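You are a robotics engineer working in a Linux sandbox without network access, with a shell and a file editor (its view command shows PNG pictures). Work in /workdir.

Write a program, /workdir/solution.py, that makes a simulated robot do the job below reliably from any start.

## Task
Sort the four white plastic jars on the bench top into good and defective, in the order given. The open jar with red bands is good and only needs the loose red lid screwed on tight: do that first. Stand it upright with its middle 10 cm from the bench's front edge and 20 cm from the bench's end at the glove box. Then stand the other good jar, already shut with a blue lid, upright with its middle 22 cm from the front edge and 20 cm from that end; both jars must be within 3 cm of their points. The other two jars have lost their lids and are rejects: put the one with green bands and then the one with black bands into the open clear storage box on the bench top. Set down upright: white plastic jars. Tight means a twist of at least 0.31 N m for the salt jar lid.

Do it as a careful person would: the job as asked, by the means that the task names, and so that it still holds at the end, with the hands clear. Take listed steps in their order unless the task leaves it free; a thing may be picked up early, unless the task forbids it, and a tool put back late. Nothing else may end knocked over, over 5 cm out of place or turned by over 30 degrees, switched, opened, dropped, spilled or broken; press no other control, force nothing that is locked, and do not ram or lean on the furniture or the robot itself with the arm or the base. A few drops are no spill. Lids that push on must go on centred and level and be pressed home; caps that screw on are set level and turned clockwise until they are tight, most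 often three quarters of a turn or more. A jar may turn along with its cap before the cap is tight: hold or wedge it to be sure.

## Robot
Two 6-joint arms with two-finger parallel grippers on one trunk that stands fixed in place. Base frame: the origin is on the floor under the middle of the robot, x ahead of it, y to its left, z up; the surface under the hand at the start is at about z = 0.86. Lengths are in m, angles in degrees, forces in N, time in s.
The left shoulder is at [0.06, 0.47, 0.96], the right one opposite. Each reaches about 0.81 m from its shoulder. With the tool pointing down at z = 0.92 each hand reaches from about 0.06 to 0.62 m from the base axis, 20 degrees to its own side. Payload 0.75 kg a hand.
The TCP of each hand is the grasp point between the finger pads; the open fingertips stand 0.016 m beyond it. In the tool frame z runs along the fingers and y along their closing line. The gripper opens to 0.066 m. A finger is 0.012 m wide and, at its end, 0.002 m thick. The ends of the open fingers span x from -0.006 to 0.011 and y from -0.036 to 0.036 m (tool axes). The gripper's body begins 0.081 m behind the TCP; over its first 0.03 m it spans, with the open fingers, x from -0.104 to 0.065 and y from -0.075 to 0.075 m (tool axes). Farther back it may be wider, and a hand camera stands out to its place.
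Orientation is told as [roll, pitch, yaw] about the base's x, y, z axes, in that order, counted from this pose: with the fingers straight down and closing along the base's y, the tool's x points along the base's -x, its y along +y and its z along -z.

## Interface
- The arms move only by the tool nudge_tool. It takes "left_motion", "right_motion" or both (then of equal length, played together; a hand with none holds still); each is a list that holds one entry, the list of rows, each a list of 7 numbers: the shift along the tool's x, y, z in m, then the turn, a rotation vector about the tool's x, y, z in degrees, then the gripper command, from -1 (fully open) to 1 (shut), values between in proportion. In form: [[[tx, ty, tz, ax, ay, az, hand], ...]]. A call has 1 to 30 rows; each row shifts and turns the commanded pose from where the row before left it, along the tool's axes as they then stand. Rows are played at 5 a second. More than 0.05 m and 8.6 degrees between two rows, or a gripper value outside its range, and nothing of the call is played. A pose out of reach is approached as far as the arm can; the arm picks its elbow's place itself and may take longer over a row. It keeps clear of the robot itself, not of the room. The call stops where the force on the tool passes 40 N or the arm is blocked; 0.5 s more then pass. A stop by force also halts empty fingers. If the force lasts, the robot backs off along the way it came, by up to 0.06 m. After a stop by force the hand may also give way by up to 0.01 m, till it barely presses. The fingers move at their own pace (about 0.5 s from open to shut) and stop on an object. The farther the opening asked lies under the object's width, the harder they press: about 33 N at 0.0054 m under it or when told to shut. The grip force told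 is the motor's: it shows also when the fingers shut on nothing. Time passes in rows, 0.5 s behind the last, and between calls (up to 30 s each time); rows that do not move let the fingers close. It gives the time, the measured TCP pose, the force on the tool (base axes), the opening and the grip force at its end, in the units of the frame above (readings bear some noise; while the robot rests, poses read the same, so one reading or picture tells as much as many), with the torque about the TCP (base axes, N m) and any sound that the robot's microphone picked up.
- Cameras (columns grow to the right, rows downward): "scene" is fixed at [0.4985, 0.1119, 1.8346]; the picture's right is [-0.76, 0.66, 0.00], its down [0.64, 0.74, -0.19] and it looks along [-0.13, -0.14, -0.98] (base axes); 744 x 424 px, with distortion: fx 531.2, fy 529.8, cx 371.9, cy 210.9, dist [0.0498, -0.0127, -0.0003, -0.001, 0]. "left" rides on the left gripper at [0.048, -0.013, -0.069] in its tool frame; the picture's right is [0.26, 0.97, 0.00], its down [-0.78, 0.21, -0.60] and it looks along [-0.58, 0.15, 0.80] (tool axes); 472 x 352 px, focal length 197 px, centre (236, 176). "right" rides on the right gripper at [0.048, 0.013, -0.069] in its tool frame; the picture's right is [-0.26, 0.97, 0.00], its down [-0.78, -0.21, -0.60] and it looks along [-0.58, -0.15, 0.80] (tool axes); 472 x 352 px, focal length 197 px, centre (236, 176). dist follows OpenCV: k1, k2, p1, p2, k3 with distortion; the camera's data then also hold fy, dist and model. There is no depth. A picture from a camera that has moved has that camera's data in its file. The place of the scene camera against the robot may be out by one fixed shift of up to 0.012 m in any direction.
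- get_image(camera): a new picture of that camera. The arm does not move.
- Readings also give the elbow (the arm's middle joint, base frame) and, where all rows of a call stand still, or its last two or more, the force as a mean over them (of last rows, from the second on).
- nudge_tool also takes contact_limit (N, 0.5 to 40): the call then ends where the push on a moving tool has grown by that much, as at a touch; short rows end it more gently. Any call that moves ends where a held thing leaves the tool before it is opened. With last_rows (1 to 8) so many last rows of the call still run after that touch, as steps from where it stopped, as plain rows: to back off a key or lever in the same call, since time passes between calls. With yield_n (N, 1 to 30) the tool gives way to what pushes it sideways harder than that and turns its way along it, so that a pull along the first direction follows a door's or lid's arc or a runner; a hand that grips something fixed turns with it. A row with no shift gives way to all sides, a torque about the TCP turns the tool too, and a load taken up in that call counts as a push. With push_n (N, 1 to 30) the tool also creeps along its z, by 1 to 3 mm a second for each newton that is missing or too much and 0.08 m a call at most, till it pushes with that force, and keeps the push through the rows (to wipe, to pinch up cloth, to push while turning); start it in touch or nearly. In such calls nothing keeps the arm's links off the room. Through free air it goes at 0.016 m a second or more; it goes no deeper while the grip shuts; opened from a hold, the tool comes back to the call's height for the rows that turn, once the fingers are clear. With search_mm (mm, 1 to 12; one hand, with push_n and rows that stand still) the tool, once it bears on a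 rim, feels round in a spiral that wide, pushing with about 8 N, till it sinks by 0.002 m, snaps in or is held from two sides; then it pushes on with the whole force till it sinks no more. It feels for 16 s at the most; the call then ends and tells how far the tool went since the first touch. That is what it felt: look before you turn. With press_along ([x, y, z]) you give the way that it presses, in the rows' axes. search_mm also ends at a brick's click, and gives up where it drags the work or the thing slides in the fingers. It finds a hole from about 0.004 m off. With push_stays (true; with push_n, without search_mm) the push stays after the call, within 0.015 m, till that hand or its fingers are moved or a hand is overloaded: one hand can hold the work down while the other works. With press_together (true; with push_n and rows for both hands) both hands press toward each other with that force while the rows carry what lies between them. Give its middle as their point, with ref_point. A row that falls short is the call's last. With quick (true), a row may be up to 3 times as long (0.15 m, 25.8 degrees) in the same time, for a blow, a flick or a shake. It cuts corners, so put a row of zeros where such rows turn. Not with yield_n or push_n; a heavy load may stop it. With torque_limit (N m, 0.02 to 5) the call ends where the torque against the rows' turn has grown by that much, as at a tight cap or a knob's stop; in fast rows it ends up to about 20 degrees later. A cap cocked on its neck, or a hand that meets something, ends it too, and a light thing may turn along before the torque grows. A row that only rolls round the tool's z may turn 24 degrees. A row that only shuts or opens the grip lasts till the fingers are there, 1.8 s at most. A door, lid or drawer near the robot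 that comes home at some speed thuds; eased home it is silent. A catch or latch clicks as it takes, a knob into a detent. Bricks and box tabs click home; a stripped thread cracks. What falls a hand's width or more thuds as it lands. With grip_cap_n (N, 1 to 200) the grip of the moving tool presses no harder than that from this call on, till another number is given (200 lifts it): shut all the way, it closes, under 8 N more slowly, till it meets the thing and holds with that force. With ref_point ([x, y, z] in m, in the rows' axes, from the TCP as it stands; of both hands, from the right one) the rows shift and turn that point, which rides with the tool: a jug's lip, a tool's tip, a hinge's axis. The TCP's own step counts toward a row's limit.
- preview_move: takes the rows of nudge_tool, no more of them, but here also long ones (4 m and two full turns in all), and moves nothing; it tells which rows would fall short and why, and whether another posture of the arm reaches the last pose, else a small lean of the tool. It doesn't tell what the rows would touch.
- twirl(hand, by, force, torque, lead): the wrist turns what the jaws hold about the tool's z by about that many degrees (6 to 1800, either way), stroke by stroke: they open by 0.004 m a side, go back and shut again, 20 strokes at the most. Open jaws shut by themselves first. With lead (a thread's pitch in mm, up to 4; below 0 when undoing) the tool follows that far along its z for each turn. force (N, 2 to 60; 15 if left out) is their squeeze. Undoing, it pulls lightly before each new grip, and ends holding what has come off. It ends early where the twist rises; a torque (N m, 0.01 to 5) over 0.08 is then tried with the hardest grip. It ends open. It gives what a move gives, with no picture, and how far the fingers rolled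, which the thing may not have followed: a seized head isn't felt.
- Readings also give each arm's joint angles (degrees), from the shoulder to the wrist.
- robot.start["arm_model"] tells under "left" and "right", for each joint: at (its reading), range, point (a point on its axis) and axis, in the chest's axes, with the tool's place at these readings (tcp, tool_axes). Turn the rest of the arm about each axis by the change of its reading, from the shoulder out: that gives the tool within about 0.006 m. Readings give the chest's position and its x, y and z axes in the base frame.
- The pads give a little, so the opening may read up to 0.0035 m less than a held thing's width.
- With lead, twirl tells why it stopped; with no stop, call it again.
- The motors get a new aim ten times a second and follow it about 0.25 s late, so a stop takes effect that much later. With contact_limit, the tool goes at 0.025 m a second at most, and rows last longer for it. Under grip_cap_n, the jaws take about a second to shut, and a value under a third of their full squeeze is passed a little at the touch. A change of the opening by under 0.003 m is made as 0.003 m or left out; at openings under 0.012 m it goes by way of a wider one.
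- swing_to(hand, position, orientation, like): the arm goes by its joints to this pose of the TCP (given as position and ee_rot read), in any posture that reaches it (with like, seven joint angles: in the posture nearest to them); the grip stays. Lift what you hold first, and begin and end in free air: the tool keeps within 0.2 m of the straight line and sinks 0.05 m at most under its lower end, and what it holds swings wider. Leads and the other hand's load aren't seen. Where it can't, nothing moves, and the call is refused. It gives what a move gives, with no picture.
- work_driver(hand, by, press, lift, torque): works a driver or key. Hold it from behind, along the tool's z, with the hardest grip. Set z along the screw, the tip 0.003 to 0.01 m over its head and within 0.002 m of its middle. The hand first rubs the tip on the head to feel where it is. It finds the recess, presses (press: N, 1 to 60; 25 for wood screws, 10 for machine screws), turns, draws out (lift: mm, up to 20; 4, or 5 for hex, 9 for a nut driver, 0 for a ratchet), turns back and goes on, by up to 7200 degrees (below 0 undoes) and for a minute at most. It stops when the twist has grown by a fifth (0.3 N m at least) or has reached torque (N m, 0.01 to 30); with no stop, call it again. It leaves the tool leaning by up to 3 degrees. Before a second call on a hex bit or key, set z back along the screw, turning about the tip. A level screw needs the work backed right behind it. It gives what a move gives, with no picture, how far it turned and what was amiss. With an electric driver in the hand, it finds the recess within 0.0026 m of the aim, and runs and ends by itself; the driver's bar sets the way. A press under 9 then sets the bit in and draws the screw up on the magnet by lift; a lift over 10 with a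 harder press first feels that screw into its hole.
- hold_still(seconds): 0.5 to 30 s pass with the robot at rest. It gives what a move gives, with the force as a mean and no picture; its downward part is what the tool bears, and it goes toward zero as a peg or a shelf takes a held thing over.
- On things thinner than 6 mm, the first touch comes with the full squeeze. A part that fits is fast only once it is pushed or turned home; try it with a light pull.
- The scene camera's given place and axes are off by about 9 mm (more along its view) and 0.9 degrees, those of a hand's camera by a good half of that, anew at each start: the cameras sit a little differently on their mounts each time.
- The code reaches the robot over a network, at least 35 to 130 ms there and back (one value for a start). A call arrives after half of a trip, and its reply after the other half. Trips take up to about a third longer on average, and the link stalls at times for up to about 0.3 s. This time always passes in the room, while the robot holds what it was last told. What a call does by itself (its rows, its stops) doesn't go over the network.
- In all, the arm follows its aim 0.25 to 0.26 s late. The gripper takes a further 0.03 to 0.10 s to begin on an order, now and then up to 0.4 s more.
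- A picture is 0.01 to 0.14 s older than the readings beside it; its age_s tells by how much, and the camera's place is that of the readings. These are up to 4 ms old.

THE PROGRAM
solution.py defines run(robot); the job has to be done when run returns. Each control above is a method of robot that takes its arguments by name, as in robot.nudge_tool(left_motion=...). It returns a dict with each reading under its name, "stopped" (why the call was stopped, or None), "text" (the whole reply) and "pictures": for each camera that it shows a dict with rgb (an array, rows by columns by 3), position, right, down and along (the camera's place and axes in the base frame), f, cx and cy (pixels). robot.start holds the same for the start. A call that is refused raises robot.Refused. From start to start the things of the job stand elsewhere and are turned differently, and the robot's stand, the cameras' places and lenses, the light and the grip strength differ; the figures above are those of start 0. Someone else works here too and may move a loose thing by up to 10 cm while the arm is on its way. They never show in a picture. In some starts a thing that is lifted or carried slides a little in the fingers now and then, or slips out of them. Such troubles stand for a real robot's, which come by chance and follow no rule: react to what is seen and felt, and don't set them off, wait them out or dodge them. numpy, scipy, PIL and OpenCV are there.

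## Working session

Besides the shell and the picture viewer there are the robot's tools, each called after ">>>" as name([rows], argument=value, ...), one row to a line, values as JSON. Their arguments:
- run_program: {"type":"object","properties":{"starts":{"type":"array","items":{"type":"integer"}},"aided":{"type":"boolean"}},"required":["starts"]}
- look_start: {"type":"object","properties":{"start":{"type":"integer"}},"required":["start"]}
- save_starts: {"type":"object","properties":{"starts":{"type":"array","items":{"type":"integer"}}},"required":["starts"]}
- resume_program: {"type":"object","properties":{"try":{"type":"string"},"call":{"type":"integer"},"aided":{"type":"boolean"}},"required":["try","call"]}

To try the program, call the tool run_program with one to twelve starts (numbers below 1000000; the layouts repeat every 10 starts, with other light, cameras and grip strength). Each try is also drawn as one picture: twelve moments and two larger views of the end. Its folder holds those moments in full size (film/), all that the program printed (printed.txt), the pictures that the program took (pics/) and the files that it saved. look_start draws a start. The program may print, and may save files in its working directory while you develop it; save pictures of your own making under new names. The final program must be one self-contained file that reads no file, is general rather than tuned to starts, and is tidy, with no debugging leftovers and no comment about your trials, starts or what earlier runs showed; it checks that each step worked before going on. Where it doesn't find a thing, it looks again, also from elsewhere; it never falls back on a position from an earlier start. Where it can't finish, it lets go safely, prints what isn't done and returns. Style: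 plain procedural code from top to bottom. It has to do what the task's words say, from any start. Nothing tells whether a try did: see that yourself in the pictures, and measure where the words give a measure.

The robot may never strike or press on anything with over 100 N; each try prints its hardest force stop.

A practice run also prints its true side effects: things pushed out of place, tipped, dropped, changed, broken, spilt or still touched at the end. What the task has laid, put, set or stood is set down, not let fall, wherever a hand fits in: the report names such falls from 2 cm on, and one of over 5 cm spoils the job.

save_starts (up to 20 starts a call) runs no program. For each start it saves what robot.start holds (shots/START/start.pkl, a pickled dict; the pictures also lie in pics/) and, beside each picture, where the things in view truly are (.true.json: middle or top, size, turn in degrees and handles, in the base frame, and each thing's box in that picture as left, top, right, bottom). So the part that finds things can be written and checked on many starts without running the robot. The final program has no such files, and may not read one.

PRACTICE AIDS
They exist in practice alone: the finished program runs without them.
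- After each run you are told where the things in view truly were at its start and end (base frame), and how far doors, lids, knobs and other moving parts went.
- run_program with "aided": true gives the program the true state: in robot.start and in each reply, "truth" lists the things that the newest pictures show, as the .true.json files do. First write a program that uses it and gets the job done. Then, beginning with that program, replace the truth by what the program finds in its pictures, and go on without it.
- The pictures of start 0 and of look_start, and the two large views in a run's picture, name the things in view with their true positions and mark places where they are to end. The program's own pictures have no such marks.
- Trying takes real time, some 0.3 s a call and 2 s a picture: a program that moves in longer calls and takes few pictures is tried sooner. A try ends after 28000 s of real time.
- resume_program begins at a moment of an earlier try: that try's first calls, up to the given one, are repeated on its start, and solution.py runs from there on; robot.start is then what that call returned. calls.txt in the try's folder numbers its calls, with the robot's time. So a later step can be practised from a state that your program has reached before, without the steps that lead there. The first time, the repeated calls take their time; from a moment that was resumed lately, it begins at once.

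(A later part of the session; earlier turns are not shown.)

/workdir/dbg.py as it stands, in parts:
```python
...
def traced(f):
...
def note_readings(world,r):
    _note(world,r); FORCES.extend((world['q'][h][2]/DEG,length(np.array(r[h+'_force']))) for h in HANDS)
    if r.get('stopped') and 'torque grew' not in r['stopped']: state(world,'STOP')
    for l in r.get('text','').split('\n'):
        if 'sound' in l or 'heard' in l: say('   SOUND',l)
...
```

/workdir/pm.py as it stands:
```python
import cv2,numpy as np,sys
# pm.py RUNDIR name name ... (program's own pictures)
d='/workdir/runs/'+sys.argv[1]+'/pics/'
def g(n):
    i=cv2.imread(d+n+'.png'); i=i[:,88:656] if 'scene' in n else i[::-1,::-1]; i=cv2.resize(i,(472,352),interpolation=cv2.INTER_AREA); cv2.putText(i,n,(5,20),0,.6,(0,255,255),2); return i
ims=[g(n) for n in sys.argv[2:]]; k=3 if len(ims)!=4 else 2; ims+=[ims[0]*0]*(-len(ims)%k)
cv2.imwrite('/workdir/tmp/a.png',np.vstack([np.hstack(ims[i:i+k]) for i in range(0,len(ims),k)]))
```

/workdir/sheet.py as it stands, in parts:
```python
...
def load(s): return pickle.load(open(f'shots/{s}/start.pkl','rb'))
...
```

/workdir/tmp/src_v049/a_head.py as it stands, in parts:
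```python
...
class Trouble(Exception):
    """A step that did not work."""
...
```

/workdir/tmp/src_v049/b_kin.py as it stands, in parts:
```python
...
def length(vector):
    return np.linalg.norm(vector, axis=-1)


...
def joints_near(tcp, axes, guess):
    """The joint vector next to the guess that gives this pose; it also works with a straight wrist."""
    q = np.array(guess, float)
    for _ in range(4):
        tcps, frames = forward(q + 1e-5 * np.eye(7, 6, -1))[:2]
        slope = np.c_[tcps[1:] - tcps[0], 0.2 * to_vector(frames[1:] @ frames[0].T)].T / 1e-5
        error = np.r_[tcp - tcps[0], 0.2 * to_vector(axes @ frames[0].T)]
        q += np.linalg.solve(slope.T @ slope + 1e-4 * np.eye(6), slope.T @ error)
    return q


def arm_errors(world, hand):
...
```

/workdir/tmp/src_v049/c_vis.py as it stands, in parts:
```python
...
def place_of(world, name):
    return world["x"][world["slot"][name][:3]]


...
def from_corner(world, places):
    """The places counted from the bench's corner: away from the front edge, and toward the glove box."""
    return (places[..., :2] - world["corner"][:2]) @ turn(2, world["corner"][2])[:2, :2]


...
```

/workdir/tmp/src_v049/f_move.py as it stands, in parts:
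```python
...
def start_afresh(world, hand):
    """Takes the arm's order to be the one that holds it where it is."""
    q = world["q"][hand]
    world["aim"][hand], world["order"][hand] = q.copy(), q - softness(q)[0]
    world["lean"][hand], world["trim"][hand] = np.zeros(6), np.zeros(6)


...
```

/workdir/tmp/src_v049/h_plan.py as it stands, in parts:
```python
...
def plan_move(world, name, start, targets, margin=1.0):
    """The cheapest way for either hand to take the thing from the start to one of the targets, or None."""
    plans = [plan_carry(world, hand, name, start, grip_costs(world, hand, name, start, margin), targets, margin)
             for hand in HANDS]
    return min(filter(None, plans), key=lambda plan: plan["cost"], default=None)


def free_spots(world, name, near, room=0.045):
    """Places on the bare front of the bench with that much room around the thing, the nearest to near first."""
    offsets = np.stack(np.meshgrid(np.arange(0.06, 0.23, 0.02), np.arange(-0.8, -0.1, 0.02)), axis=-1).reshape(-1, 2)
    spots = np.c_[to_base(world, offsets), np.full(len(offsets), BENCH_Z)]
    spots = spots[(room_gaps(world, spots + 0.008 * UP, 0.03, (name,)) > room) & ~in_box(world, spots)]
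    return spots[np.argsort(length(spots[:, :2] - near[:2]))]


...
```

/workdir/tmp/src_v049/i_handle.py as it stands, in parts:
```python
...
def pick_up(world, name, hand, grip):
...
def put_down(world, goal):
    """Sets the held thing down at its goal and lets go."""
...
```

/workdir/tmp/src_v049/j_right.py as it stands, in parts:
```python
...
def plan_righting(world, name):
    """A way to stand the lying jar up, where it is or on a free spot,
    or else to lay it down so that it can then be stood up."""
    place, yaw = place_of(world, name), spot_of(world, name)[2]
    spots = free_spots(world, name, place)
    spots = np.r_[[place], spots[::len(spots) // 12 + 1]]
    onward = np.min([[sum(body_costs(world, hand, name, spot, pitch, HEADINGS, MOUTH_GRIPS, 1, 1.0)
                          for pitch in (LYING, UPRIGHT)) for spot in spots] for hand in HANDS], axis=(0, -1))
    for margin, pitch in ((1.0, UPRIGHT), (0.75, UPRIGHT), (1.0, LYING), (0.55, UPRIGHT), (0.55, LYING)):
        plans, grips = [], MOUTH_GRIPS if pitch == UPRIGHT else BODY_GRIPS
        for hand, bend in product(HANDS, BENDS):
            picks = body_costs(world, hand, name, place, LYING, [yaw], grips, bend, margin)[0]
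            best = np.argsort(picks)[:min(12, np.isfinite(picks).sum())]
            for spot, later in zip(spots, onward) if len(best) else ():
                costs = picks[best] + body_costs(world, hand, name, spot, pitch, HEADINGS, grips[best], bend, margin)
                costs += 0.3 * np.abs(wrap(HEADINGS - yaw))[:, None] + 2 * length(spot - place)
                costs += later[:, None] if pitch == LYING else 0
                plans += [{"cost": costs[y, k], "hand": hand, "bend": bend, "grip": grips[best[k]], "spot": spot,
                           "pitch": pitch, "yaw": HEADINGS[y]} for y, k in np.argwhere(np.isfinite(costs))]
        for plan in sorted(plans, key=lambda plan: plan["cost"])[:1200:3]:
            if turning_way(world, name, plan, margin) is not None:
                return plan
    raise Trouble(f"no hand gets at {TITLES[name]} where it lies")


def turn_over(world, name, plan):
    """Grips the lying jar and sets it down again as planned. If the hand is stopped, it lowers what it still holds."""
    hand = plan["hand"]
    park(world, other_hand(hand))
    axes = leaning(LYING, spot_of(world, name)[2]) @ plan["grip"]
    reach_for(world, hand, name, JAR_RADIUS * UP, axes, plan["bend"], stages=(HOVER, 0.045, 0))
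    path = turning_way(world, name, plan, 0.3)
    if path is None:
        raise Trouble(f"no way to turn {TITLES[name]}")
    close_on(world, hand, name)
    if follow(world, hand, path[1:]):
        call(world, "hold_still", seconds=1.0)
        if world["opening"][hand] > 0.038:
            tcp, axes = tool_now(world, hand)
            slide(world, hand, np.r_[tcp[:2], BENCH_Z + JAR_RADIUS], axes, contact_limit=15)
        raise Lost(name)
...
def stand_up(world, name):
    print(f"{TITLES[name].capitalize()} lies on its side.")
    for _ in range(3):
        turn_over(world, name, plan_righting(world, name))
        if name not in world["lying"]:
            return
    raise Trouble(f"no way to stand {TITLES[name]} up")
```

>>> resume_program(try="050_start619", call=340, aided=true)

```text
start 619: the program ran to its end; ended at 412 s after 3 calls; force stops 0; side effects: none; picture: runs/051_start619/film.png
truly, at the start (base frame, m): salt jar middle [0.344, 0.125, 0.906], turned 82.0 degrees; front strip of the bench top [0.37, -0.5, 0.86], turned -90.0 degrees; alumina jar middle [0.522, 0.091, 0.906], turned -101.0 degrees; zirconia jar middle [0.519, -0.036, 0.906], turned 43.0 degrees; top storage box middle [0.367, -0.199, 0.911], turned -80.0 degrees; carbon black jar middle [0.35, -0.029, 0.906], turned -8.0 degrees; salt jar lid middle [0.29, 0.044, 0.868], turned -90.0 degrees; alumina jar lid middle [0.522, 0.091, 0.948], turned -101.0 degrees; airlock door clamp middle [0.643, 0.195, 1.1], turned to -0.0 degrees (shut 0.0, open 90.0); sponge middle [0.56, 0.224, 0.876]; argon refill valve middle [0.633, 0.347, 1.025], turned to -0.0 degrees (shut 0.0, open 90.0); marker pen middle [0.55, 0.384, 0.869], turned -82.0 degrees
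truly, at the end (base frame, m): salt jar middle [0.333, 0.351, 0.906], turned 77.0 degrees; front strip of the bench top [0.37, -0.5, 0.86], turned -90.0 degrees; alumina jar middle [0.454, 0.351, 0.906], turned -122.0 degrees; zirconia jar middle [0.414, -0.028, 0.889], turned -144.0 degrees; top storage box middle [0.367, -0.199, 0.911], turned -80.0 degrees; carbon black jar middle [0.349, -0.029, 0.906], turned -8.0 degrees; sponge middle [0.56, 0.224, 0.876]; airlock door clamp middle [0.643, 0.195, 1.1], turned to -0.0 degrees (shut 0.0, open 90.0); alumina jar lid middle [0.454, 0.351, 0.948], turned -122.0 degrees; vial cap middle [0.77, -0.12, 0.92], turned -104.0 degrees; salt jar lid middle [0.333, 0.351, 0.949], turned -10.0 degrees; vial middle [0.77, -0.12, 0.893], turned -104.0 degrees; vial cap middle [0.77, -0.151, 0.92], turned -96.0 degrees; vial middle [0.77, -0.151, 0.893], turned -96.0 degrees; vial cap middle [0.77, -0.182, 0.92], turned -88.0 degrees; vial cap middle [0.804, -0.12, 0.956], turned -72.0 degrees
truly, parts that move: airlock door clamp turns from 0 (shut) to 90 (open) degrees: -0 at the start, -0 to -0 on the way, -0 at the end; argon refill valve turns from 0 (shut) to 90 (open) degrees: -0 at the start, -0 to -0 on the way, -0 at the end; box lamp button slides from 0 (shut) to 2 (open) mm: -0 at the start, -0 to -0 on the way, -0 at the end; vacuum valve turns from 0 (shut) to 90 (open) degrees: -0 at the start, -0 to -0 on the way, -0 at the end; vacuum pump button slides from 0 (shut) to 2 (open) mm: -0 at the start, -0 to -0 on the way, -0 at the end; balance tare button slides from 0 (shut) to 2 (open) mm: -0 at the start, -0 to -0 on the way, -0 at the end; airlock door turns from 0 (shut) to 100 (open) degrees: 0 at the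 start, 0 to 0 on the way, 0 at the end
clock: 412.3
left_position: [0.4331, 0.0193, 0.9493]
left_ee_rot: [22.4, 13.7, 152.3]
left_force: [7.5, -7.2, 4.3]
left_ft_torque: [0.2, 0.24, -0.08]
left_opening: 0.0289
left_grasp_force: 0.0
left_joint angles: [44.5, 35.1, 0.0, 63.0, -160.3, -63.7, 8.0]
left_elbow: [0.218, 0.3149, 1.1709]
right_position: [0.1702, -0.2334, 1.106]
right_ee_rot: [0.1, -0.1, 64.9]
right_force: [-0.5, -1.8, -2.9]
right_ft_torque: [0.26, -0.04, 0.01]
right_opening: 0.066
right_grasp_force: 0.0
right_joint angles: [65.0, -18.0, 0.0, 99.9, 0.1, 98.0, 0.0]
right_elbow: [0.045, -0.5031, 1.2639]
left joints allow a turn about the tool's z of: [180.0, -160.0]
chest position: [0.0, -0.0, 0.9598]
chest axes: [[1.0, 0.0, 0.0], [0.0, 1.0, 0.0], [0.0, 0.0, 1.0]]
stopped in row 8 (left hand): the held thing left the tool; the commanded pose is now the measured one
```

>>> resume_program(try="050_start619", call=339, aided=true)

```text
start 619: the program ran to its end; ended at 410 s after 3 calls; force stops 0; side effects: zirconia jar is still touched; picture: runs/052_start619/film.png
truly, at the start (base frame, m): salt jar middle [0.344, 0.125, 0.906], turned 82.0 degrees; front strip of the bench top [0.37, -0.5, 0.86], turned -90.0 degrees; alumina jar middle [0.522, 0.091, 0.906], turned -101.0 degrees; zirconia jar middle [0.519, -0.036, 0.906], turned 43.0 degrees; top storage box middle [0.367, -0.199, 0.911], turned -80.0 degrees; carbon black jar middle [0.35, -0.029, 0.906], turned -8.0 degrees; salt jar lid middle [0.29, 0.044, 0.868], turned -90.0 degrees; alumina jar lid middle [0.522, 0.091, 0.948], turned -101.0 degrees; airlock door clamp middle [0.643, 0.195, 1.1], turned to -0.0 degrees (shut 0.0, open 90.0); sponge middle [0.56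, 0.224, 0.876]; argon refill valve middle [0.633, 0.347, 1.025], turned to -0.0 degrees (shut 0.0, open 90.0); marker pen middle [0.55, 0.384, 0.869], turned -82.0 degrees
truly, at the end (base frame, m): salt jar middle [0.333, 0.351, 0.906], turned 77.0 degrees; front strip of the bench top [0.37, -0.5, 0.86], turned -90.0 degrees; alumina jar middle [0.454, 0.351, 0.906], turned -122.0 degrees; zirconia jar middle [0.453, 0.008, 0.889], turned 58.0 degrees; top storage box middle [0.367, -0.199, 0.911], turned -80.0 degrees; carbon black jar middle [0.35, -0.029, 0.906], turned -8.0 degrees; sponge middle [0.56, 0.224, 0.876]; airlock door clamp middle [0.643, 0.195, 1.1], turned to -0.0 degrees (shut 0.0, open 90.0); alumina jar lid middle [0.454, 0.351, 0.948], turned -122.0 degrees; vial middle [0.77, -0.12, 0.893], turned -104.0 degrees; vial cap middle [0.77, -0.12, 0.92], turned -104.0 degrees; salt jar lid middle [0.333, 0.351, 0.949], turned -10.0 degrees; vial middle [0.77, -0.151, 0.893], turned -96.0 degrees; vial cap middle [0.77, -0.151, 0.92], turned -96.0 degrees; vial middle [0.77, -0.182, 0.893], turned -88.0 degrees; vial cap middle [0.77, -0.182, 0.92], turned -88.0 degrees
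truly, parts that move: airlock door clamp turns from 0 (shut) to 90 (open) degrees: -0 at the start, -0 to -0 on the way, -0 at the end; argon refill valve turns from 0 (shut) to 90 (open) degrees: -0 at the start, -0 to -0 on the way, -0 at the end; box lamp button slides from 0 (shut) to 2 (open) mm: -0 at the start, -0 to -0 on the way, -0 at the end; vacuum valve turns from 0 (shut) to 90 (open) degrees: -0 at the start, -0 to -0 on the way, -0 at the end; vacuum pump button slides from 0 (shut) to 2 (open) mm: -0 at the start, -0 to -0 on the way, -0 at the end; balance tare button slides from 0 (shut) to 2 (open) mm: -0 at the start, -0 to -0 on the way, -0 at the end; airlock door turns from 0 (shut) to 100 (open) degrees: 0 at the start, 0 to 0 on the way, 0 at the end
clock: 409.8
left_position: [0.4309, 0.0188, 0.8923]
left_ee_rot: [22.8, 13.3, 152.1]
left_force: [6.7, -7.2, 1.1]
left_mean force: [8.18, -8.18, 1.24]
left_ft_torque: [0.09, 0.07, -0.05]
left_opening: 0.0584
left_grasp_force: 10.3
left_joint angles: [44.5, 37.9, 0.0, 69.3, -157.9, -55.5, 4.1]
left_elbow: [0.2249, 0.3077, 1.1599]
right_position: [0.1703, -0.2333, 1.1059]
right_ee_rot: [0.1, -0.1, 64.9]
right_force: [1.4, 1.6, -0.3]
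right_mean force: [1.16, 2.37, 0.18]
right_ft_torque: [0.01, -0.01, -0.03]
right_opening: 0.066
right_grasp_force: 0.1
right_joint angles: [65.0, -18.0, 0.0, 99.9, 0.1, 98.0, 0.0]
right_elbow: [0.045, -0.503, 1.2639]
left joints allow a turn about the tool's z of: [180.0, -170.0]
chest position: [0.0, -0.0, 0.9598]
chest axes: [[1.0, 0.0, 0.0], [0.0, 1.0, 0.0], [0.0, 0.0, 1.0]]
```

```bash
cd /workdir && ls runs/052_start619/pics | grep png; grep -c "slipped" runs/0*_start*/printed.txt | grep -v ":0" | tr '\n' ' '
```

```text
381_scene.png
382_left.png
383_right.png
runs/015_start112/printed.txt:1 runs/015_start115/printed.txt:1 runs/016_start121/printed.txt:1 runs/018_start142/printed.txt:2 runs/020_start303/printed.txt:1 runs/021_start413/printed.txt:2 runs/033_start501/printed.txt:3 runs/033_start506/printed.txt:2 runs/039_start501/printed.txt:1 runs/039_start514/printed.txt:1 runs/039_start516/printed.txt:1 runs/039_start518/printed.txt:1 runs/050_start611/printed.txt:1 runs/050_start619/printed.txt:1 
```

```bash
cd /workdir && python3 pm.py 052_start619 381_scene 382_left && for r in 018_start142 021_start413 033_start501 033_start506; do echo == $r; cat runs/$r/printed.txt | cut -c1-120 | head -12; done; cat src/g_survey.py
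```

```text
== 018_start142
The jar with red bands has slipped out of the fingers.
Lost sight of the jar with red bands.
inject box green
The jar with black bands has slipped out of the fingers.
Lost sight of the jar with black bands.
inject box black
Done.
== 021_start413
The jar with red bands has slipped out of the fingers.
Lost sight of the jar with red bands.
The jar with green bands has slipped out of the fingers.
Lost sight of the jar with green bands.
Lost sight of the jar with green bands.
Lost sight of the jar with green bands.
Lost sight of the jar with green bands.
Lost sight of the jar with green bands.
Not done: putting the jar with green bands into the box; putting the jar with black bands into the box.
== 033_start501
The jar with red bands has slipped out of the fingers.
Lost sight of the jar with red bands.
The jar with green bands has slipped out of the fingers.
Lost sight of the jar with green bands.
The jar with black bands has slipped out of the fingers.
Lost sight of the jar with black bands.
Lost sight of the jar with black bands.
Lost sight of the jar with black bands.
Lost sight of the jar with black bands.
Lost sight of the jar with black bands.
Not done: putting the jar with black bands into the box.
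== 033_start506
The jar with red bands has slipped out of the fingers.
Lost sight of the jar with red bands.
The jar with red bands has slipped out of the fingers.
Lost sight of the jar with red bands.
Done.
# ---------------------------------------------------------------- the survey

STRAIGHT_AHEAD = (0.45, 0.0, BENCH_Z)


def viewpoints(world, hand, target, again):
    """Joint vectors high over the bench's front from which the hand's camera sees the target,
    and the left one the bench's end. When looking again they face other ways."""
    side = np.sign(world["shoulder"][hand][1])
    for reach, waist, height, tilt, aside in ((0.38, 58, 0.29, 0, 15), (0.45, 48, 0.21, -5, -20),
                                              (0.50, 68, 0.22, 18, 20), (0.35, 40, 0.25, 12, -5)):
        tcp = np.r_[world["shoulder"][hand][:2] + reach * turn(2, -side * waist * DEG)[:2, 0], BENCH_Z + height]
        heading = np.arctan2(target[1] - tcp[1], target[0] + 0.05 - tcp[0])
        heading += side * (-20 - aside if again else aside) * DEG
        choices = true_joints(world, hand, tcp, aim((tilt + np.arange(0, 30, 5)) * DEG, heading), 1)
        yield from choices[clearance(world, hand, choices) > 0.04][:1]
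    if hand == "left":
        for place, heading in (((0.24, 0.28, 0.3), 40), ((0.30, 0.36, 0.27), 15))[:1 + again]:
            yield true_joints(world, hand, np.array(place) + BENCH_Z * UP, aim(0, heading * DEG), 1)


def see_fingers(world, view):
    """Measures, once for each hand, how its camera sits against its fingertips."""
    if view["camera"] not in world["fingers seen"]:
        if take_in(world, dict(view, frame=np.eye(3)), ["fingers"])["fingers"] > 0.5:
            world["fingers seen"].append(view["camera"])
            hide_robot(world, view)


def glimpse(world, view, name, least):
    """Searches one view for the thing, and notes its rough place if it stands out with at least that score."""
    place, score = search(world, [view], name)
    if score > least:
        note_place(world, name, place, 0.015)


def locate(world, views, name):
    """Fits the thing at up to three of its likeliest places and keeps the best, if two views bear it out.
    A jar that has been lost is also tried as lying on its side."""
    world["slot"].pop(name, None)
    best, chosen = 0.6, {}
    for toppled in [set(), {name}][:1 + (name in JARS and name in world["last seen"])]:
        tried = []
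        while len(tried) < 3 and best < 0.75:
            candidate = dict(world, slot=dict(world["slot"]), seen=list(world["seen"]), lying=world["lying"] | toppled)
            place, score = search(candidate, views, name, besides=tried)
            if score < 0.35:
                break
            tried.append(place)
            note_place(candidate, name, place, 0.005)
            share = sorted([0] + [take_in(candidate, view, [name]).get(name, 0) for view in views[::-1]])[-2]
            if share > best:
                best, chosen = share, candidate
    world.update(chosen)


def move_contents(world):
    """Moves the places of the jars in the box along with it."""
    new = spot_of(world, "box")
    for name, (place, old) in world["boxed"].items():
        swing = turn(2, wrap(2 * (new[2] - old[2])) / 2)[:2, :2]
        note_place(world, name, new[:2] + swing @ (place[:2] - old[:2]))


def survey(world, names, again=False):
    """Looks over the bench for the named things and the bench's corner, with the scene camera and each empty hand."""
    hands = [hand for hand in HANDS if not world["held"] or world["held"]["hand"] != hand]
    for hand in hands:
        park(world, hand)
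    for name in names:
        forget(world, name)
    bright = [name for name in ("lid", "blue", "salt", "green") if name in names]
    views = [look(world, "scene")]
    for name in bright:
        glimpse(world, views[0], name, 0.72)
    take_in(world, views[0], things(world))
    hints = [world["last seen"][name] for name in names if name in world["last seen"]]
    middle = np.mean(hints or [place_of(world, name) for name in things(world)] or [STRAIGHT_AHEAD], axis=0)
    sightings = []
    for hand in hands:
        for q in viewpoints(world, hand, middle, again):
            travel(world, hand, q)
            views.append(look(world, hand))
            see_fingers(world, views[-1])
            for name in bright if len(things(world)) < 2 else ():
                if name not in things(world):
                    glimpse(world, views[-1], name, 0.8)
            sightings.append(take_in(world, views[-1], things(world)))
        park(world, hand)
    if world["corner"] is None:
        corner, score = find_corner(world, views)
        world["corner"] = corner if score > 0.3 else None
    for name in names:
        if sum(shares.get(name, 0) > 0.6 for shares in sightings) < 2:
            locate(world, views, name)
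    if "box" in names and "box" in things(world):
        world["box view"] = views[0]
        move_contents(world)
    unseen = [name for name in names if name not in things(world)]
    if (unseen or world["corner"] is None) and not again:
        survey(world, unseen, True)


def watch_box(world):
    """The scene camera alone hardly finds the clear box, but it shows when the box's outline has gone from its place.
    The box is then looked for anew; if in vain, its old place is still kept clear of."""
    view, earlier = look(world, "scene"), world["box view"]
    for edge in outlines(world, view, ["box"]):
        before, now = (contrast(each, "box", edge["pixels"], edge["normals"], 1.5) for each in (earlier, view))
        clear = (before > 0.3) & in_sight(earlier, edge["pixels"])
        if clear.sum() > 15 and np.mean(now[clear] < 0.4 * before[clear]) > 0.35:
            survey(world, ["box"])
            if "box" not in things(world):
                world["slot"]["box"], world["box view"] = edge["slot"], view
                raise Lost("box")


def see_held(world, view):
    """Checks how the held thing sits in the fingers, if the view is that hand's, and marks the pixels that it covers.
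    A measured seat is given up only for one that fits clearly better."""
    held = world["held"]
    if view["camera"] == held["hand"]:
        name, before = held["name"], world["slot"]["held"]
        close = dict(view, frame=held["frame"], pivot=held["height"])
        still = shares_found(measure(close, outlines(world, close, [name]), 2)).get(name, 0) * held["measured"]
        if still < 0.75:
            slid = np.r_[world["x"][before[:3]] - 0.002 * UP, 0, 0, 0]
            add_unknowns(world, "held", slid, [0.002, 0.0007, 0.004, DEG, 1.8 * DEG, 1e-5])
            least = max(0.7, still + 0.2)
            if take_in(world, close, [name], least).get(name, 0) > least:
                held["measured"] = True
            else:
                world["slot"]["held"] = before
    foot, axes = held_pose(world)
    corners = np.concatenate([points for points, _ in solids(world, held["name"], 24)])
    cover(view["hidden"], project(view, camera_pose(world, view), foot + 1.05 * corners @ axes.T)[0])


def follow_up(world, views, name):
    """Looks around the old place of a thing that does not fit the first view.
    Returns whether that view shows where it is after all."""
    old, before = spot_of(world, name), world["slot"][name]
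    place, score = search(world, views, name, old)
    stayed = suitability(world, views, name, old[None])[0]
    moved = length(place[:2] - old[:2]) > 0.015 and score > stayed + 0.2
    for view in views if score > 0.55 else ():
        if moved or view["camera"] != "scene":
            note_place(world, name, place, 0.006)
            if take_in(world, view, [name], 0.7).get(name, 0) > 0.7:
                if name == "box":
                    move_contents(world)
                return view is views[0]
    world["slot"][name] = before
    return not moved and max(stayed, suitability(world, views[:1], name, old[None])[0]) > 0.6


def inspect(world, camera, wanted=None):
    """Takes a picture, brings the estimate up to date and follows things that have been moved.
    The wanted thing is measured afresh; returns whether it was seen."""
    views = [look(world, camera)]
    if wanted:
        gripped = not world["held"] and max(world["grip"].values()) > 0
        note_place(world, wanted, spot_of(world, wanted), 0.003, gripped)
    shares = take_in(world, views[0], things(world))
    seen = shares.get(wanted, 0) > 0.5
    for name in things(world):
        if name not in world["boxed"] and shares.get(name, name != wanted) <= 0.5:
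            if camera != "scene" and len(views) == 1:
                views.append(look(world, "scene"))
            seen |= follow_up(world, views, name) and name == wanted
    if wanted in world["boxed"] and not seen:
        place, score = search(world, views[:1], wanted, spot_of(world, wanted))
        seen = score > 0.55 and length(place[:2] - place_of(world, wanted)[:2]) < 0.025
    return seen
```

View /workdir/tmp/a.png

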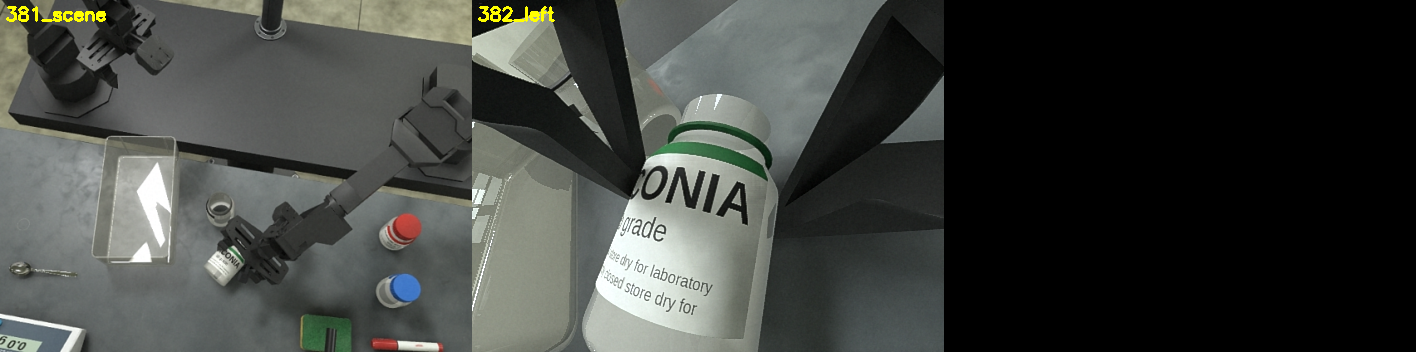

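```bash
cd /workdir && python3 - <<'E'
p='src/j_right.py'
s=open(p).read()
s=s.replace('''    """A way to stand the lying jar up, where it is or on a free spot,
    or else to lay it down so that it can then be stood up."""''','''    """A way to stand the lying jar up, where it is or on a free spot,
    or else to lay it down so that it can then be stood up. None if there is neither."""''')
s=s.replace('''                return plan
    raise Trouble(f"no hand gets at {TITLES[name]} where it lies")
''','''                return plan
    return None


def clear_around(world, name):
    """Moves the nearest standing jar away from the lying one, but not toward the points for the good jars."""
    place = place_of(world, name)
    gaps = {other: length(place_of(world, other) - place) for other in JARS
            if other not in world["lying"] and other not in world["boxed"]}
    for other in sorted((other for other in gaps if gaps[other] < 0.17), key=gaps.get):
        spots = free_spots(world, other, place_of(world, other))
        spots = spots[(length(spots - place) > 0.19) & (from_corner(world, spots)[:, 1] < -0.33)]
        plan = plan_move(world, other, place_of(world, other), spots[:40:4], 0.75)
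        if plan:
            pick_up(world, other, plan["hand"], plan["pick"])
            put_down(world, plan["target"])
            return
    raise Trouble(f"no hand gets at {TITLES[name]} where it lies")
''')
s=s.replace('''    for _ in range(3):
        turn_over(world, name, plan_righting(world, name))
        if name not in world["lying"]:
''','''    for _ in range(4):
        plan = plan_righting(world, name)
        if plan is None:
            clear_around(world, name)
        else:
            turn_over(world, name, plan)
        if name not in world["lying"]:
''')
open(p,'w').write(s)
E
cat inj2.py; cat t22.py; sed -n 1,60p dbg.py
```

```text
# ---- dev only: topple jars on purpose to practise standing them up
def knock(world,name,rng):
    place=place_of(world,name)
    for i in range(300):
        hand=HANDS[rng.integers(2)]; way=turn(2,rng.uniform(0,7))[:,0]; land=place+.075*way
        if room_gaps(world,land[None]+.03*UP,.05,(name,))[0]<0.005 or from_corner(world,land)[0]<.1: continue
        if min(length(land[:2]-world['shoulder'][h][:2]) for h in HANDS)>.67: continue
        axes=aim(rng.uniform(0,50)*DEG,np.arctan2(*(place-world['shoulder'][hand])[1::-1]))
        if way@axes[:,2]<-.1: continue
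        pts=place+.091*UP+np.linspace(-.07,.04,11)[:,None]*way; pts=np.r_[[pts[0]+.05*UP],pts]
        q=grip_joints(world,hand,pts,axes,1)
        if not np.isfinite(strain(world,hand,q,(name,))).all() or clearance(world,hand,q[:1])[0]<.02: continue
        travel(world,hand,q[0]); set_grip(world,hand,0); follow(world,hand,q[1:]); tcp,ax=tool_now(world,hand); slide(world,hand,tcp+.05*UP,ax)
        set_grip(world,hand,FULL_OPENING); call(world,'hold_still',seconds=3); park(world,hand); forget(world,name); look(world,'scene'); say('KNOCKED',name,true_of(name)); return
    say('KNOCKED nothing',name)
def _run(robot):
    world=new_world(robot); rng=np.random.default_rng(int(robot.start['left_force'][0]*1e3+robot.start['right_force'][1]*1e2+1e6)); find_everything(world)
    persist(world,cap); free_hands(world)
    for name,step,*a in (('salt',stand,'salt',.1),('blue',stand,'blue',.22),('green',reject,'green'),('black',reject,'black')):
        for _ in range(0 if name=='blue' else 4):
            knock(world,name,rng)
            if name in things(world) or TRUTH.get(name,{'tilt':90})['tilt']>45: break
            note_place(world,name,np.array(TRUTH[name]['centre'])); inspect(world,'scene')
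        ok=persist(world,step,*a); say('RESULT',name,ok); print('RESULT',name,ok); free_hands(world)
        if not ok: return
exec(open('off.py').read())
import copy,collections
rng=np.random.default_rng(int(sys.argv[1])); C=collections.Counter(); fails=[]
for s in range(510,518):
    w0=pickle.load(open(f'runs/039_start{s}/end.pkl','rb')); w0['lying']=set(); T=layout(s)
    for h in HANDS: w0['q'][h]=home(h)
    for i in range(6):
        w=copy.deepcopy(w0); name=('green','black')[i%2]; w['boxed'].pop(name,None)
        if name=='green': w['boxed'].pop('black'); note_place(w,'black',T['black'][:2])
        while True:
            p=T[name][:2]+rng.uniform(.05,.15)*turn(2,rng.uniform(0,7))[:2,0]; q=np.r_[p,BENCH_Z+.03]
            if room_gaps(w,q[None],.05,(name,))[0]>0 and from_corner(w,p)[0]>.04 and not in_box(w,q): break
        yaw=rng.uniform(-np.pi,np.pi); w['lying'].add(name); note_place(w,name,np.r_[p,yaw]); t=time.time(); out=[]
        d=min(length(p-w['shoulder'][h][:2]) for h in HANDS)
        try:
            for k in range(3):
                pl=plan_righting(w,name); out.append('%s%s c%.1f'%(pl['hand'][0],'U' if pl['pitch']==0 else 'L',pl['cost']))
                if pl['pitch']==0: break
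                note_place(w,name,np.r_[pl['spot'][:2],pl['yaw']])
            else: out.append('FAIL3')
        except Trouble: out.append('FAIL')
        C[len(out),'FAIL' in out[-1]]+=1
        if 'FAIL' in out[-1] or len(sys.argv)>2: print(s,name,p*1e3,'yaw %.0f d %.2f'%(yaw/DEG,d),out,'%.1fs'%(time.time()-t))
print(C)

# ---- dev only
import pickle,time
np.set_printoptions(precision=1,suppress=True,linewidth=200,floatmode='fixed',sign=' ')
NAMES={'salt jar':'salt','salt jar lid':'lid','alumina jar':'blue','zirconia jar':'green','carbon black jar':'black','top storage box':'box'}
LOG=open('dbg.txt','w'); TRUTH={}; SHOTS=[]; FORCES=[]; DUMPS=[]
def say(*a): print(*a,file=LOG,flush=True)
def true_of(n): return '' if n not in TRUTH else 'TRUE %s yaw %.0f tilt %.1f'%(np.array(TRUTH[n]['centre'])*1e3,TRUTH[n]['yaw'],TRUTH[n]['tilt'])
def look(world,camera):
    if not world['at rest']: call(world,'hold_still',seconds=0.5)
    r=world['robot'].get_image(camera=camera); p=r['pictures'][camera]; TRUTH.clear()
    for t in r.get('truth') or []:
        if t['name'] in NAMES: TRUTH[NAMES[t['name']]]=t
    view=make_view(world,camera,p); view['rgb']=p['rgb']; world['pic']=p
    if world['held']:
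        snap=bare(world); see_held(world,view); h=world['held']
        if camera==h['hand']:
            foot,ax=held_pose(world); cl=dict(make_view(world,camera,p),frame=h['frame'],pivot=h['height']); now=shares_found(measure(cl,outlines(world,cl,[h['name']]),2)).get(h['name'],0)
            say('   held',h['name'],'%.2f'%now,world['x'][world['slot']['held']]*([1e3]*3+[1/DEG]*3),'open %.1f'%(world['opening'][camera]*1e3),'mid',(foot+ax[:,2]*(.008 if h['name']=='lid' else .0465))*1e3,'tilt %.1f'%(np.arccos(ax[2,2])/DEG),true_of(h['name']))
            if now<0.5: keep(snap,camera,'held')
    return view
def bare(world):
    w=dict(world); w.pop('robot'); w.pop('box view'); w['reply']={a:b for a,b in w['reply'].items() if a not in('truth','pictures')}; return pickle.dumps(w)
def keep(snap,camera,what):
    if len(DUMPS)<12: DUMPS.append(1); pickle.dump((snap,camera,what),open('f%03d.pkl'%len(SHOTS),'wb'))
_take_in=take_in
def take_in(world,view,names,least=0.5):
    snap=bare(world) if world.get('wanted') in names and 'frame' not in view and len(names)>1 else None
    rgb=view.pop('rgb'); sh=_take_in(world,view,names,least); view['rgb']=rgb
    if world['corner'] is not None and names!=['fingers'] and (len(names)>1 or 'frame' in view or world['reply']['clock']>45):
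        im=cv2.resize(rgb[:,:,::-1],None,fx=1.5,fy=1.5,interpolation=cv2.INTER_CUBIC)
        for e in measure(view,outlines(world,view,names),2):
            for p,g in zip(e['pixels'],e['good']): cv2.circle(im,tuple(((p+.5)*1.5-.5).round().astype(int).tolist()),1,(0,255,0) if g else (255,0,255),-1)
        SHOTS.append(1); cv2.imwrite('v%03d.jpg'%len(SHOTS),im); say('  v%03d'%len(SHOTS),'%.1fs'%world['reply']['clock'],view['camera'],'held' if 'frame' in view else '',{k:round(float(x),2) for k,x in sh.items()})
    if snap and sh.get(world['wanted'],0)<0.62: keep(snap,view['camera'],world['wanted'])
    return sh
_inspect=inspect
def inspect(world,camera,wanted=None):
    world['wanted']=wanted; p0=wanted and place_of(world,wanted); r=_inspect(world,camera,wanted); world['wanted']=None
    if wanted: say('   wanted',wanted,r,place_of(world,wanted)*1e3,'change',(place_of(world,wanted)-p0)*1e3,world['x'][world['slot'][wanted][3:5]]/DEG,true_of(wanted))
    return r
_settle=settle
def settle(world,hand,within=0.001,tries=8):
    def err(): return (true_tool(world,hand,world['q'][hand])[0]-true_tool(world,hand,world['aim'][hand])[0])*1e3
    e0=err(); t0=world['reply']['clock']; m=_settle(world,hand,within,tries); say('  settle',hand,e0,'->',err(),'%.1fs'%(world['reply']['clock']-t0),(world['q'][hand]-world['aim'][hand])/DEG); return m
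def state(world,tag):
    r=world['reply']; out=[tag,'%.1fs'%r['clock'],(r.get('stopped') or '')[:70]]
    for h in HANDS:
        if np.abs(world['q'][h]-home(h)).max()>6*DEG: out+=[h[0],tool_now(world,h)[0]*1e3,'q3 %.0f q6 %.0f'%(world['q'][h][2]/DEG,world['q'][h][5]/DEG),'F',np.array(r[h+'_force']),'T',np.array(r[h+'_ft_torque'])*100,'o %.1f g %.0f'%(r[h+'_opening']*1e3,r[h+'_grasp_force'])]
    say(*out)
def traced(f):
    def g(world,*a,**k):
        say('>',f.__name__,'%.1fs'%world['reply']['clock'],[x*1e3 if isinstance(x,np.ndarray) else x for x in a if not isinstance(x,(dict,list))] if f.__name__!='pick_up' else (a[0],a[1],round(TILTS[a[2][0]]/DEG),int(BENDS[a[2][1]]),round(HEADINGS[a[2][2]]/DEG)))
        try: return f(world,*a,**k)
        except Exception as e:
            state(world,'!! '+f.__name__+' '+repr(e)[:90])
            if 'no way' in repr(e) or 'no free' in repr(e): keep(bare(world),None,'plan')
            raise
    return g
for n in 'pick_up put_down tighten survey free_hands back_off look_into_box seat_lid stand_up turn_over'.split(): globals()[n]=traced(globals()[n])
```

>>> save_starts(starts=[619])

```text
shots/619: start.pkl, pics/000_scene.true.json, pics/000_right.true.json, pics/000_left.true.json
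```

```bash
cd /workdir && cat > exp3.py <<'E'
# ---- dev only: go on from a late moment of 619
class Shim:
    def __init__(s,robot,start): s.r=robot; s.start=start
    def __getattr__(s,n): return getattr(s.r,n)
_new_world=new_world
def new_world(robot):
    start=pickle.load(open('/workdir/shots/619/start.pkl','rb'))
    world=_new_world(Shim(robot,start)); note_readings(world,robot.start); world['at rest']=False
    for h in HANDS: start_afresh(world,h)
    world['lids']['salt']=LID_SHUT; world['last seen']['green']=np.array([.42,-.02,.86])
    return world
for n in ['clear_around']: globals()[n]=traced(globals()[n])
E
sed -n 60,90p dbg.py | cut -c1-220; bash build.sh dbg.py exp3.py; ls -la shots/619/start.pkl; grep -n "def forget" -A8 src/c_vis.py
```

```text
for n in 'pick_up put_down tighten survey free_hands back_off look_into_box seat_lid stand_up turn_over'.split(): globals()[n]=traced(globals()[n])
_search=search
def search(world,views,name,near=None,besides=()):
    r=_search(world,views,name,near,besides)
    if near is None and len(views)>1: say('   locate',name,world['lying'],'%.2f'%r[1],r[0][:2]*1e3)
    if near is not None: say('   search',name,'old %.2f new %.2f'%(suitability(world,views,name,near[None])[0],r[1]),near[:2]*1e3,r[0][:2]*1e3,'MOVED?' if length(near[:2]-r[0][:2])>.015 and r[1]>.55 else '')
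    return r
_pr=plan_righting
def plan_righting(world,name):
    say('   lying at',spot_of(world,name)*[1e3,1e3,1/DEG])
    try: p=_pr(world,name)
    except Trouble: keep(bare(world),None,'plan'); raise
    say('   righting',p['hand'],p['bend'],'cost %.1f pitch %.0f yaw %.0f'%(p['cost'],p['pitch']/DEG,p['yaw']/DEG),p['spot']*1e3,'grip z',p['grip'][:,2]*100); return p
_wb=watch_box
def watch_box(world):
    view,earlier=make_view(world,'scene',world['robot'].get_image(camera='scene')['pictures']['scene']),world['box view']
    if world['at rest'] or True:
        see_held(world,view)
        for edge in outlines(world,view,['box']):
            before,now=(contrast(each,'box',edge['pixels'],edge['normals'],1.5) for each in (earlier,view)); clear=(before>0.3)&in_sight(earlier,edge['pixels'])
            say('   faded %.2f of %d'%(np.mean(now[clear]<.4*before[clear]) if clear.any() else 0,clear.sum()))
    return _wb(world)
_roll=roll
def roll(world,hand,angle,rows,**k):
    s=_roll(world,hand,angle,rows,**k); r=world['reply']; say('    roll',rows,'q6 %.0f'%(world['q'][hand][5]/DEG),tool_now(world,hand)[0]*1e3,'Tz %.2f open %.1f'%(r[hand+'_ft_torque'][2],r[hand+'_opening']*1e3),s); retur
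_sink=sink
def sink(world,target,short):
    e0=(held_pose(world)[0]-target)*1e3; r=_sink(world,target,short); say('   sink',world['held']['name'],r,e0,'->',(held_pose(world)[0]-target)*1e3,'to',target*1e3); return r
_note=note_readings
def note_readings(world,r):
    _note(world,r); FORCES.extend((world['q'][h][2]/DEG,length(np.array(r[h+'_force']))) for h in HANDS)
-rw-r--r-- 1 agent agent 1947938 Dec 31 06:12 shots/619/start.pkl
35:def forget(world, name):
36-    """Gives up the thing's place, but for a hint where to point the cameras."""
37-    if name in world["slot"]:
38-        world["last seen"][name] = place_of(world, name)
39-        del world["slot"][name]
40-    world["lying"].discard(name)
41-
42-
43-def pose_in(world, slot):
```

>>> resume_program(try="050_start619", call=385, aided=true)

```text
start 619: the program ran to its end; ended at 908 s after 365 calls; force stops 0; side effects: none; picture: runs/054_start619/film.png
truly, at the start (base frame, m): salt jar middle [0.344, 0.125, 0.906], turned 82.0 degrees; front strip of the bench top [0.37, -0.5, 0.86], turned -90.0 degrees; alumina jar middle [0.522, 0.091, 0.906], turned -101.0 degrees; zirconia jar middle [0.519, -0.036, 0.906], turned 43.0 degrees; top storage box middle [0.367, -0.199, 0.911], turned -80.0 degrees; carbon black jar middle [0.35, -0.029, 0.906], turned -8.0 degrees; salt jar lid middle [0.29, 0.044, 0.868], turned -90.0 degrees; alumina jar lid middle [0.522, 0.091, 0.948], turned -101.0 degrees; airlock door clamp middle [0.643, 0.195, 1.1], turned to -0.0 degrees (shut 0.0, open 90.0); sponge middle [0.56, 0.224, 0.876]; argon refill valve middle [0.633, 0.347, 1.025], turned to -0.0 degrees (shut 0.0, open 90.0); marker pen middle [0.55, 0.384, 0.869], turned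 -82.0 degrees
truly, at the end (base frame, m): salt jar middle [0.333, 0.351, 0.906], turned 77.0 degrees; front strip of the bench top [0.37, -0.5, 0.86], turned -90.0 degrees; alumina jar middle [0.454, 0.351, 0.906], turned -122.0 degrees; zirconia jar middle [0.414, -0.028, 0.889], turned -144.0 degrees; top storage box middle [0.367, -0.199, 0.911], turned -80.0 degrees; carbon black jar middle [0.349, -0.029, 0.906], turned -8.0 degrees; salt jar lid middle [0.333, 0.351, 0.949], turned -10.0 degrees; alumina jar lid middle [0.454, 0.351, 0.948], turned -122.0 degrees
truly, parts that move: airlock door clamp turns from 0 (shut) to 90 (open) degrees: -0 at the start, -0 to -0 on the way, -0 at the end; argon refill valve turns from 0 (shut) to 90 (open) degrees: -0 at the start, -0 to -0 on the way, -0 at the end; balance tare button slides from 0 (shut) to 2 (open) mm: -0 at the start, -0 to -0 on the way, -0 at the end; vacuum valve turns from 0 (shut) to 90 (open) degrees: -0 at the start, -0 to -0 on the way, -0 at the end; box lamp button slides from 0 (shut) to 2 (open) mm: -0 at the start, -0 to -0 on the way, -0 at the end; vacuum pump button slides from 0 (shut) to 2 (open) mm: -0 at the start, -0 to -0 on the way, -0 at the end
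Lost sight of the jar with black bands.
Lost sight of the jar with black bands.
Lost sight of the jar with black bands.
Lost sight of the jar with black bands.
Lost sight of the jar with black bands.
Not done: screwing the red lid on tight; standing the jar with red bands on its point; standing the jar with the blue lid on its point; putting the jar with green bands into the box; putting the jar with black bands into the box.
```

```bash
cd /workdir && grep -n "locate\|survey\|!!" runs/054_start619/dbg.txt | cut -c1-170 | head -30; grep -n "^  v0" runs/054_start619/dbg.txt | sed -n 1,40p | cut -c1-150; sed -n '/^def suitability/,/^def find_corner/p' src/c_vis.py
```

```text
1:> survey 462.9s []
2:   locate green set() 0.44 [ 545.0  202.5]
13:   locate green set() 0.41 [ 726.5 -167.5]
24:   locate green set() 0.40 [414.0 -41.0]
35:   locate green {'green'} 0.83 [404.8 -23.0]
46:   locate black {'green'} 0.60 [ 730.5 -178.5]
57:   locate black {'green'} 0.57 [ 671.5 -485.5]
68:   locate black {'green'} 0.47 [ 727.5 -128.0]
79:   locate box {'green'} 0.75 [ 361.3 -203.3]
90:> survey 501.7s [True]
102:   locate black {'green'} 0.57 [ 727.5 -172.0]
114:   locate black {'green'} 0.40 [ 732.0 -127.5]
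126:   locate black {'green'} 0.40 [ 669.5 -509.0]
139:> survey 566.4s []
149:   locate black {'green'} 0.54 [ 731.5 -180.0]
159:   locate black {'green'} 0.46 [ 721.5 -126.0]
169:   locate black {'green'} 0.45 [ 626.0  246.0]
179:> survey 607.1s [True]
191:   locate black {'green'} 0.57 [ 730.0 -173.5]
203:   locate black {'green'} 0.41 [ 709.5 -109.5]
215:   locate black {'green'} 0.40 [ 670.0 -506.0]
228:> survey 649.0s []
238:   locate black {'green'} 0.54 [ 726.0 -175.0]
248:   locate black {'green'} 0.48 [ 722.0 -128.0]
258:   locate black {'green'} 0.46 [ 625.0  244.0]
268:> survey 690.8s [True]
280:   locate black {'green'} 0.59 [ 724.0 -173.5]
292:   locate black {'green'} 0.42 [ 731.5 -125.5]
304:   locate black {'green'} 0.40 [ 670.5 -508.0]
317:> survey 734.0s []
3:  v001 501.7s right  {'green': 0.37}
4:  v002 501.7s right  {'green': 0.29}
5:  v003 501.7s right  {'green': 0.35}
6:  v004 501.7s right  {}
7:  v005 501.7s left  {}
8:  v006 501.7s left  {'green': 0.33}
9:  v007 501.7s left  {'green': 0.32}
10:  v008 501.7s left  {'green': 0.2}
11:  v009 501.7s left  {'green': 0.12}
12:  v010 501.7s scene  {'green': 0.32}
14:  v011 501.7s right  {}
15:  v012 501.7s right  {'green': 0.49}
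16:  v013 501.7s right  {'green': 0.45}
17:  v014 501.7s right  {'green': 0.29}
18:  v015 501.7s left  {}
19:  v016 501.7s left  {'green': 0.44}
20:  v017 501.7s left  {}
21:  v018 501.7s left  {'green': 0.23}
22:  v019 501.7s left  {'green': 0.42}
23:  v020 501.7s scene  {}
25:  v021 501.7s right  {'green': 0.25}
26:  v022 501.7s right  {'green': 0.49}
27:  v023 501.7s right  {'green': 0.31}
28:  v024 501.7s right  {'green': 0.31}
29:  v025 501.7s left  {}
30:  v026 501.7s left  {'green': 0.29}
31:  v027 501.7s left  {'green': 0.63}
32:  v028 501.7s left  {'green': 0.19}
33:  v029 501.7s left  {'green': 0.19}
34:  v030 501.7s scene  {'green': 0.26}
36:  v031 501.7s right  {'green': 0.8}
37:  v032 501.7s right  {'green': 0.73}
38:  v033 501.7s right  {'green': 0.93}
39:  v034 501.7s right  {'green': 0.97}
40:  v035 501.7s left  {}
41:  v036 501.7s left  {'green': 0.87}
42:  v037 501.7s left  {'green': 0.74}
43:  v038 501.7s left  {'green': 0.92}
44:  v039 501.7s left  {'green': 1.0}
45:  v040 501.7s scene  {'green': 0.94}
def suitability(world, views, name, places):
    score, sight = np.sum([likeness(world, view, name, places) for view in views], axis=0)
    return score / np.maximum(sight, 0.35 * len(views) + 0.45)


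def from_corner(world, places):
    """The places counted from the bench's corner: away from the front edge, and toward the glove box."""
    return (places[..., :2] - world["corner"][:2]) @ turn(2, world["corner"][2])[:2, :2]


def to_base(world, offsets):
    return world["corner"][:2] + np.asarray(offsets) @ turn(2, world["corner"][2])[:2, :2].T


def search(world, views, name, near=None, besides=()):
    """The place (x, y, yaw) within the arms' reach where the thing suits the views best, and its score.
    The search can be kept near one place, and away from others."""
    step, yaws, twists = 0.006, np.zeros(1), np.zeros(1)
    if name == "box":
        step, yaws, twists = 0.016, np.arange(0, 180, 10) * DEG, np.linspace(-5, 5, 5)
    elif name in world["lying"]:
        step, yaws, twists = 0.009, np.arange(0, 360, 20) * DEG, np.linspace(-20, 20, 5)
    places = np.stack(np.meshgrid(np.arange(0.2, 0.8, step), np.arange(-0.65, 0.6, step), yaws), axis=-1).reshape(-1, 3)
    keep = np.min([length(places[:, :2] - world["shoulder"][hand][:2]) for hand in HANDS], axis=0) < 0.83
    if world["corner"] is not None:
        depth, across = from_corner(world, places).T
        keep &= (depth > 0.01) & (depth < 0.5) & (across < 0)
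    if near is not None:
        keep &= length(places[:, :2] - near[:2]) < 0.13
    for other in besides:
        keep &= length(places[:, :2] - other[:2]) > 6 * step
    places = places[keep]
    inner, skip = np.zeros((1, 3)), [name]
    if name == "box":
        inner = np.array([(x, y, 0) for x in (-0.05, 0, 0.05) for y in (-0.1, -0.05, 0, 0.05, 0.1)])
        skip = [name, *world["boxed"]]
    middles = np.c_[places[:, :2], np.full(len(places), BENCH_Z + 0.01)]
    probes = middles[:, None] + inner @ np.swapaxes(turn(2, places[:, 2]), 1, 2)
    places = places[room_gaps(world, probes, 0.012, skip).min(axis=1) > 0]
    if not len(places):
        return np.zeros(3), 0.0
    around = np.stack(np.meshgrid(np.linspace(-0.5, 0.5, 5), np.linspace(-0.5, 0.5, 5), twists), axis=-1).reshape(-1, 3)
    for step in (step, step / 3, step / 9):
        batches = np.array_split(places, len(places) // 4000 + 1)
        score = np.concatenate([suitability(world, views, name, batch) for batch in batches])
        best = places[np.argsort(-score)[:12]]
        places = (best[:, None] + step * around).reshape(-1, 3)
    return best[0], score.max()


def edge_score(world, views, points, inward):
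    """For arrays of lines on the bench top: how clearly bench lies on their inward side and floor on the other."""
    score = sight = 0
    for view in views:
        pose = camera_pose(world, view)
        lines = points - 0.02 * UP * (((points - pose[0]) * inward).sum(axis=-1, keepdims=True) > 0)
        inner, depths = project(view, pose, lines + 0.004 * inward)
        outer = project(view, pose, lines - 0.004 * inward)[0]
        seen = in_sight(view, inner) & in_sight(view, outer) & (depths > 0.05)
        tint = cv2.GaussianBlur(view["channels"]["bench"], (0, 0), 0.8)
        score = score + (np.clip((sample(tint, inner) - sample(tint, outer)) / 0.2, -1, 1) * seen).sum(axis=-1)
        sight = sight + seen.sum(axis=-1)
    return score / np.maximum(sight, 0.5 * points.shape[-2])


def find_corner(world, views):
```

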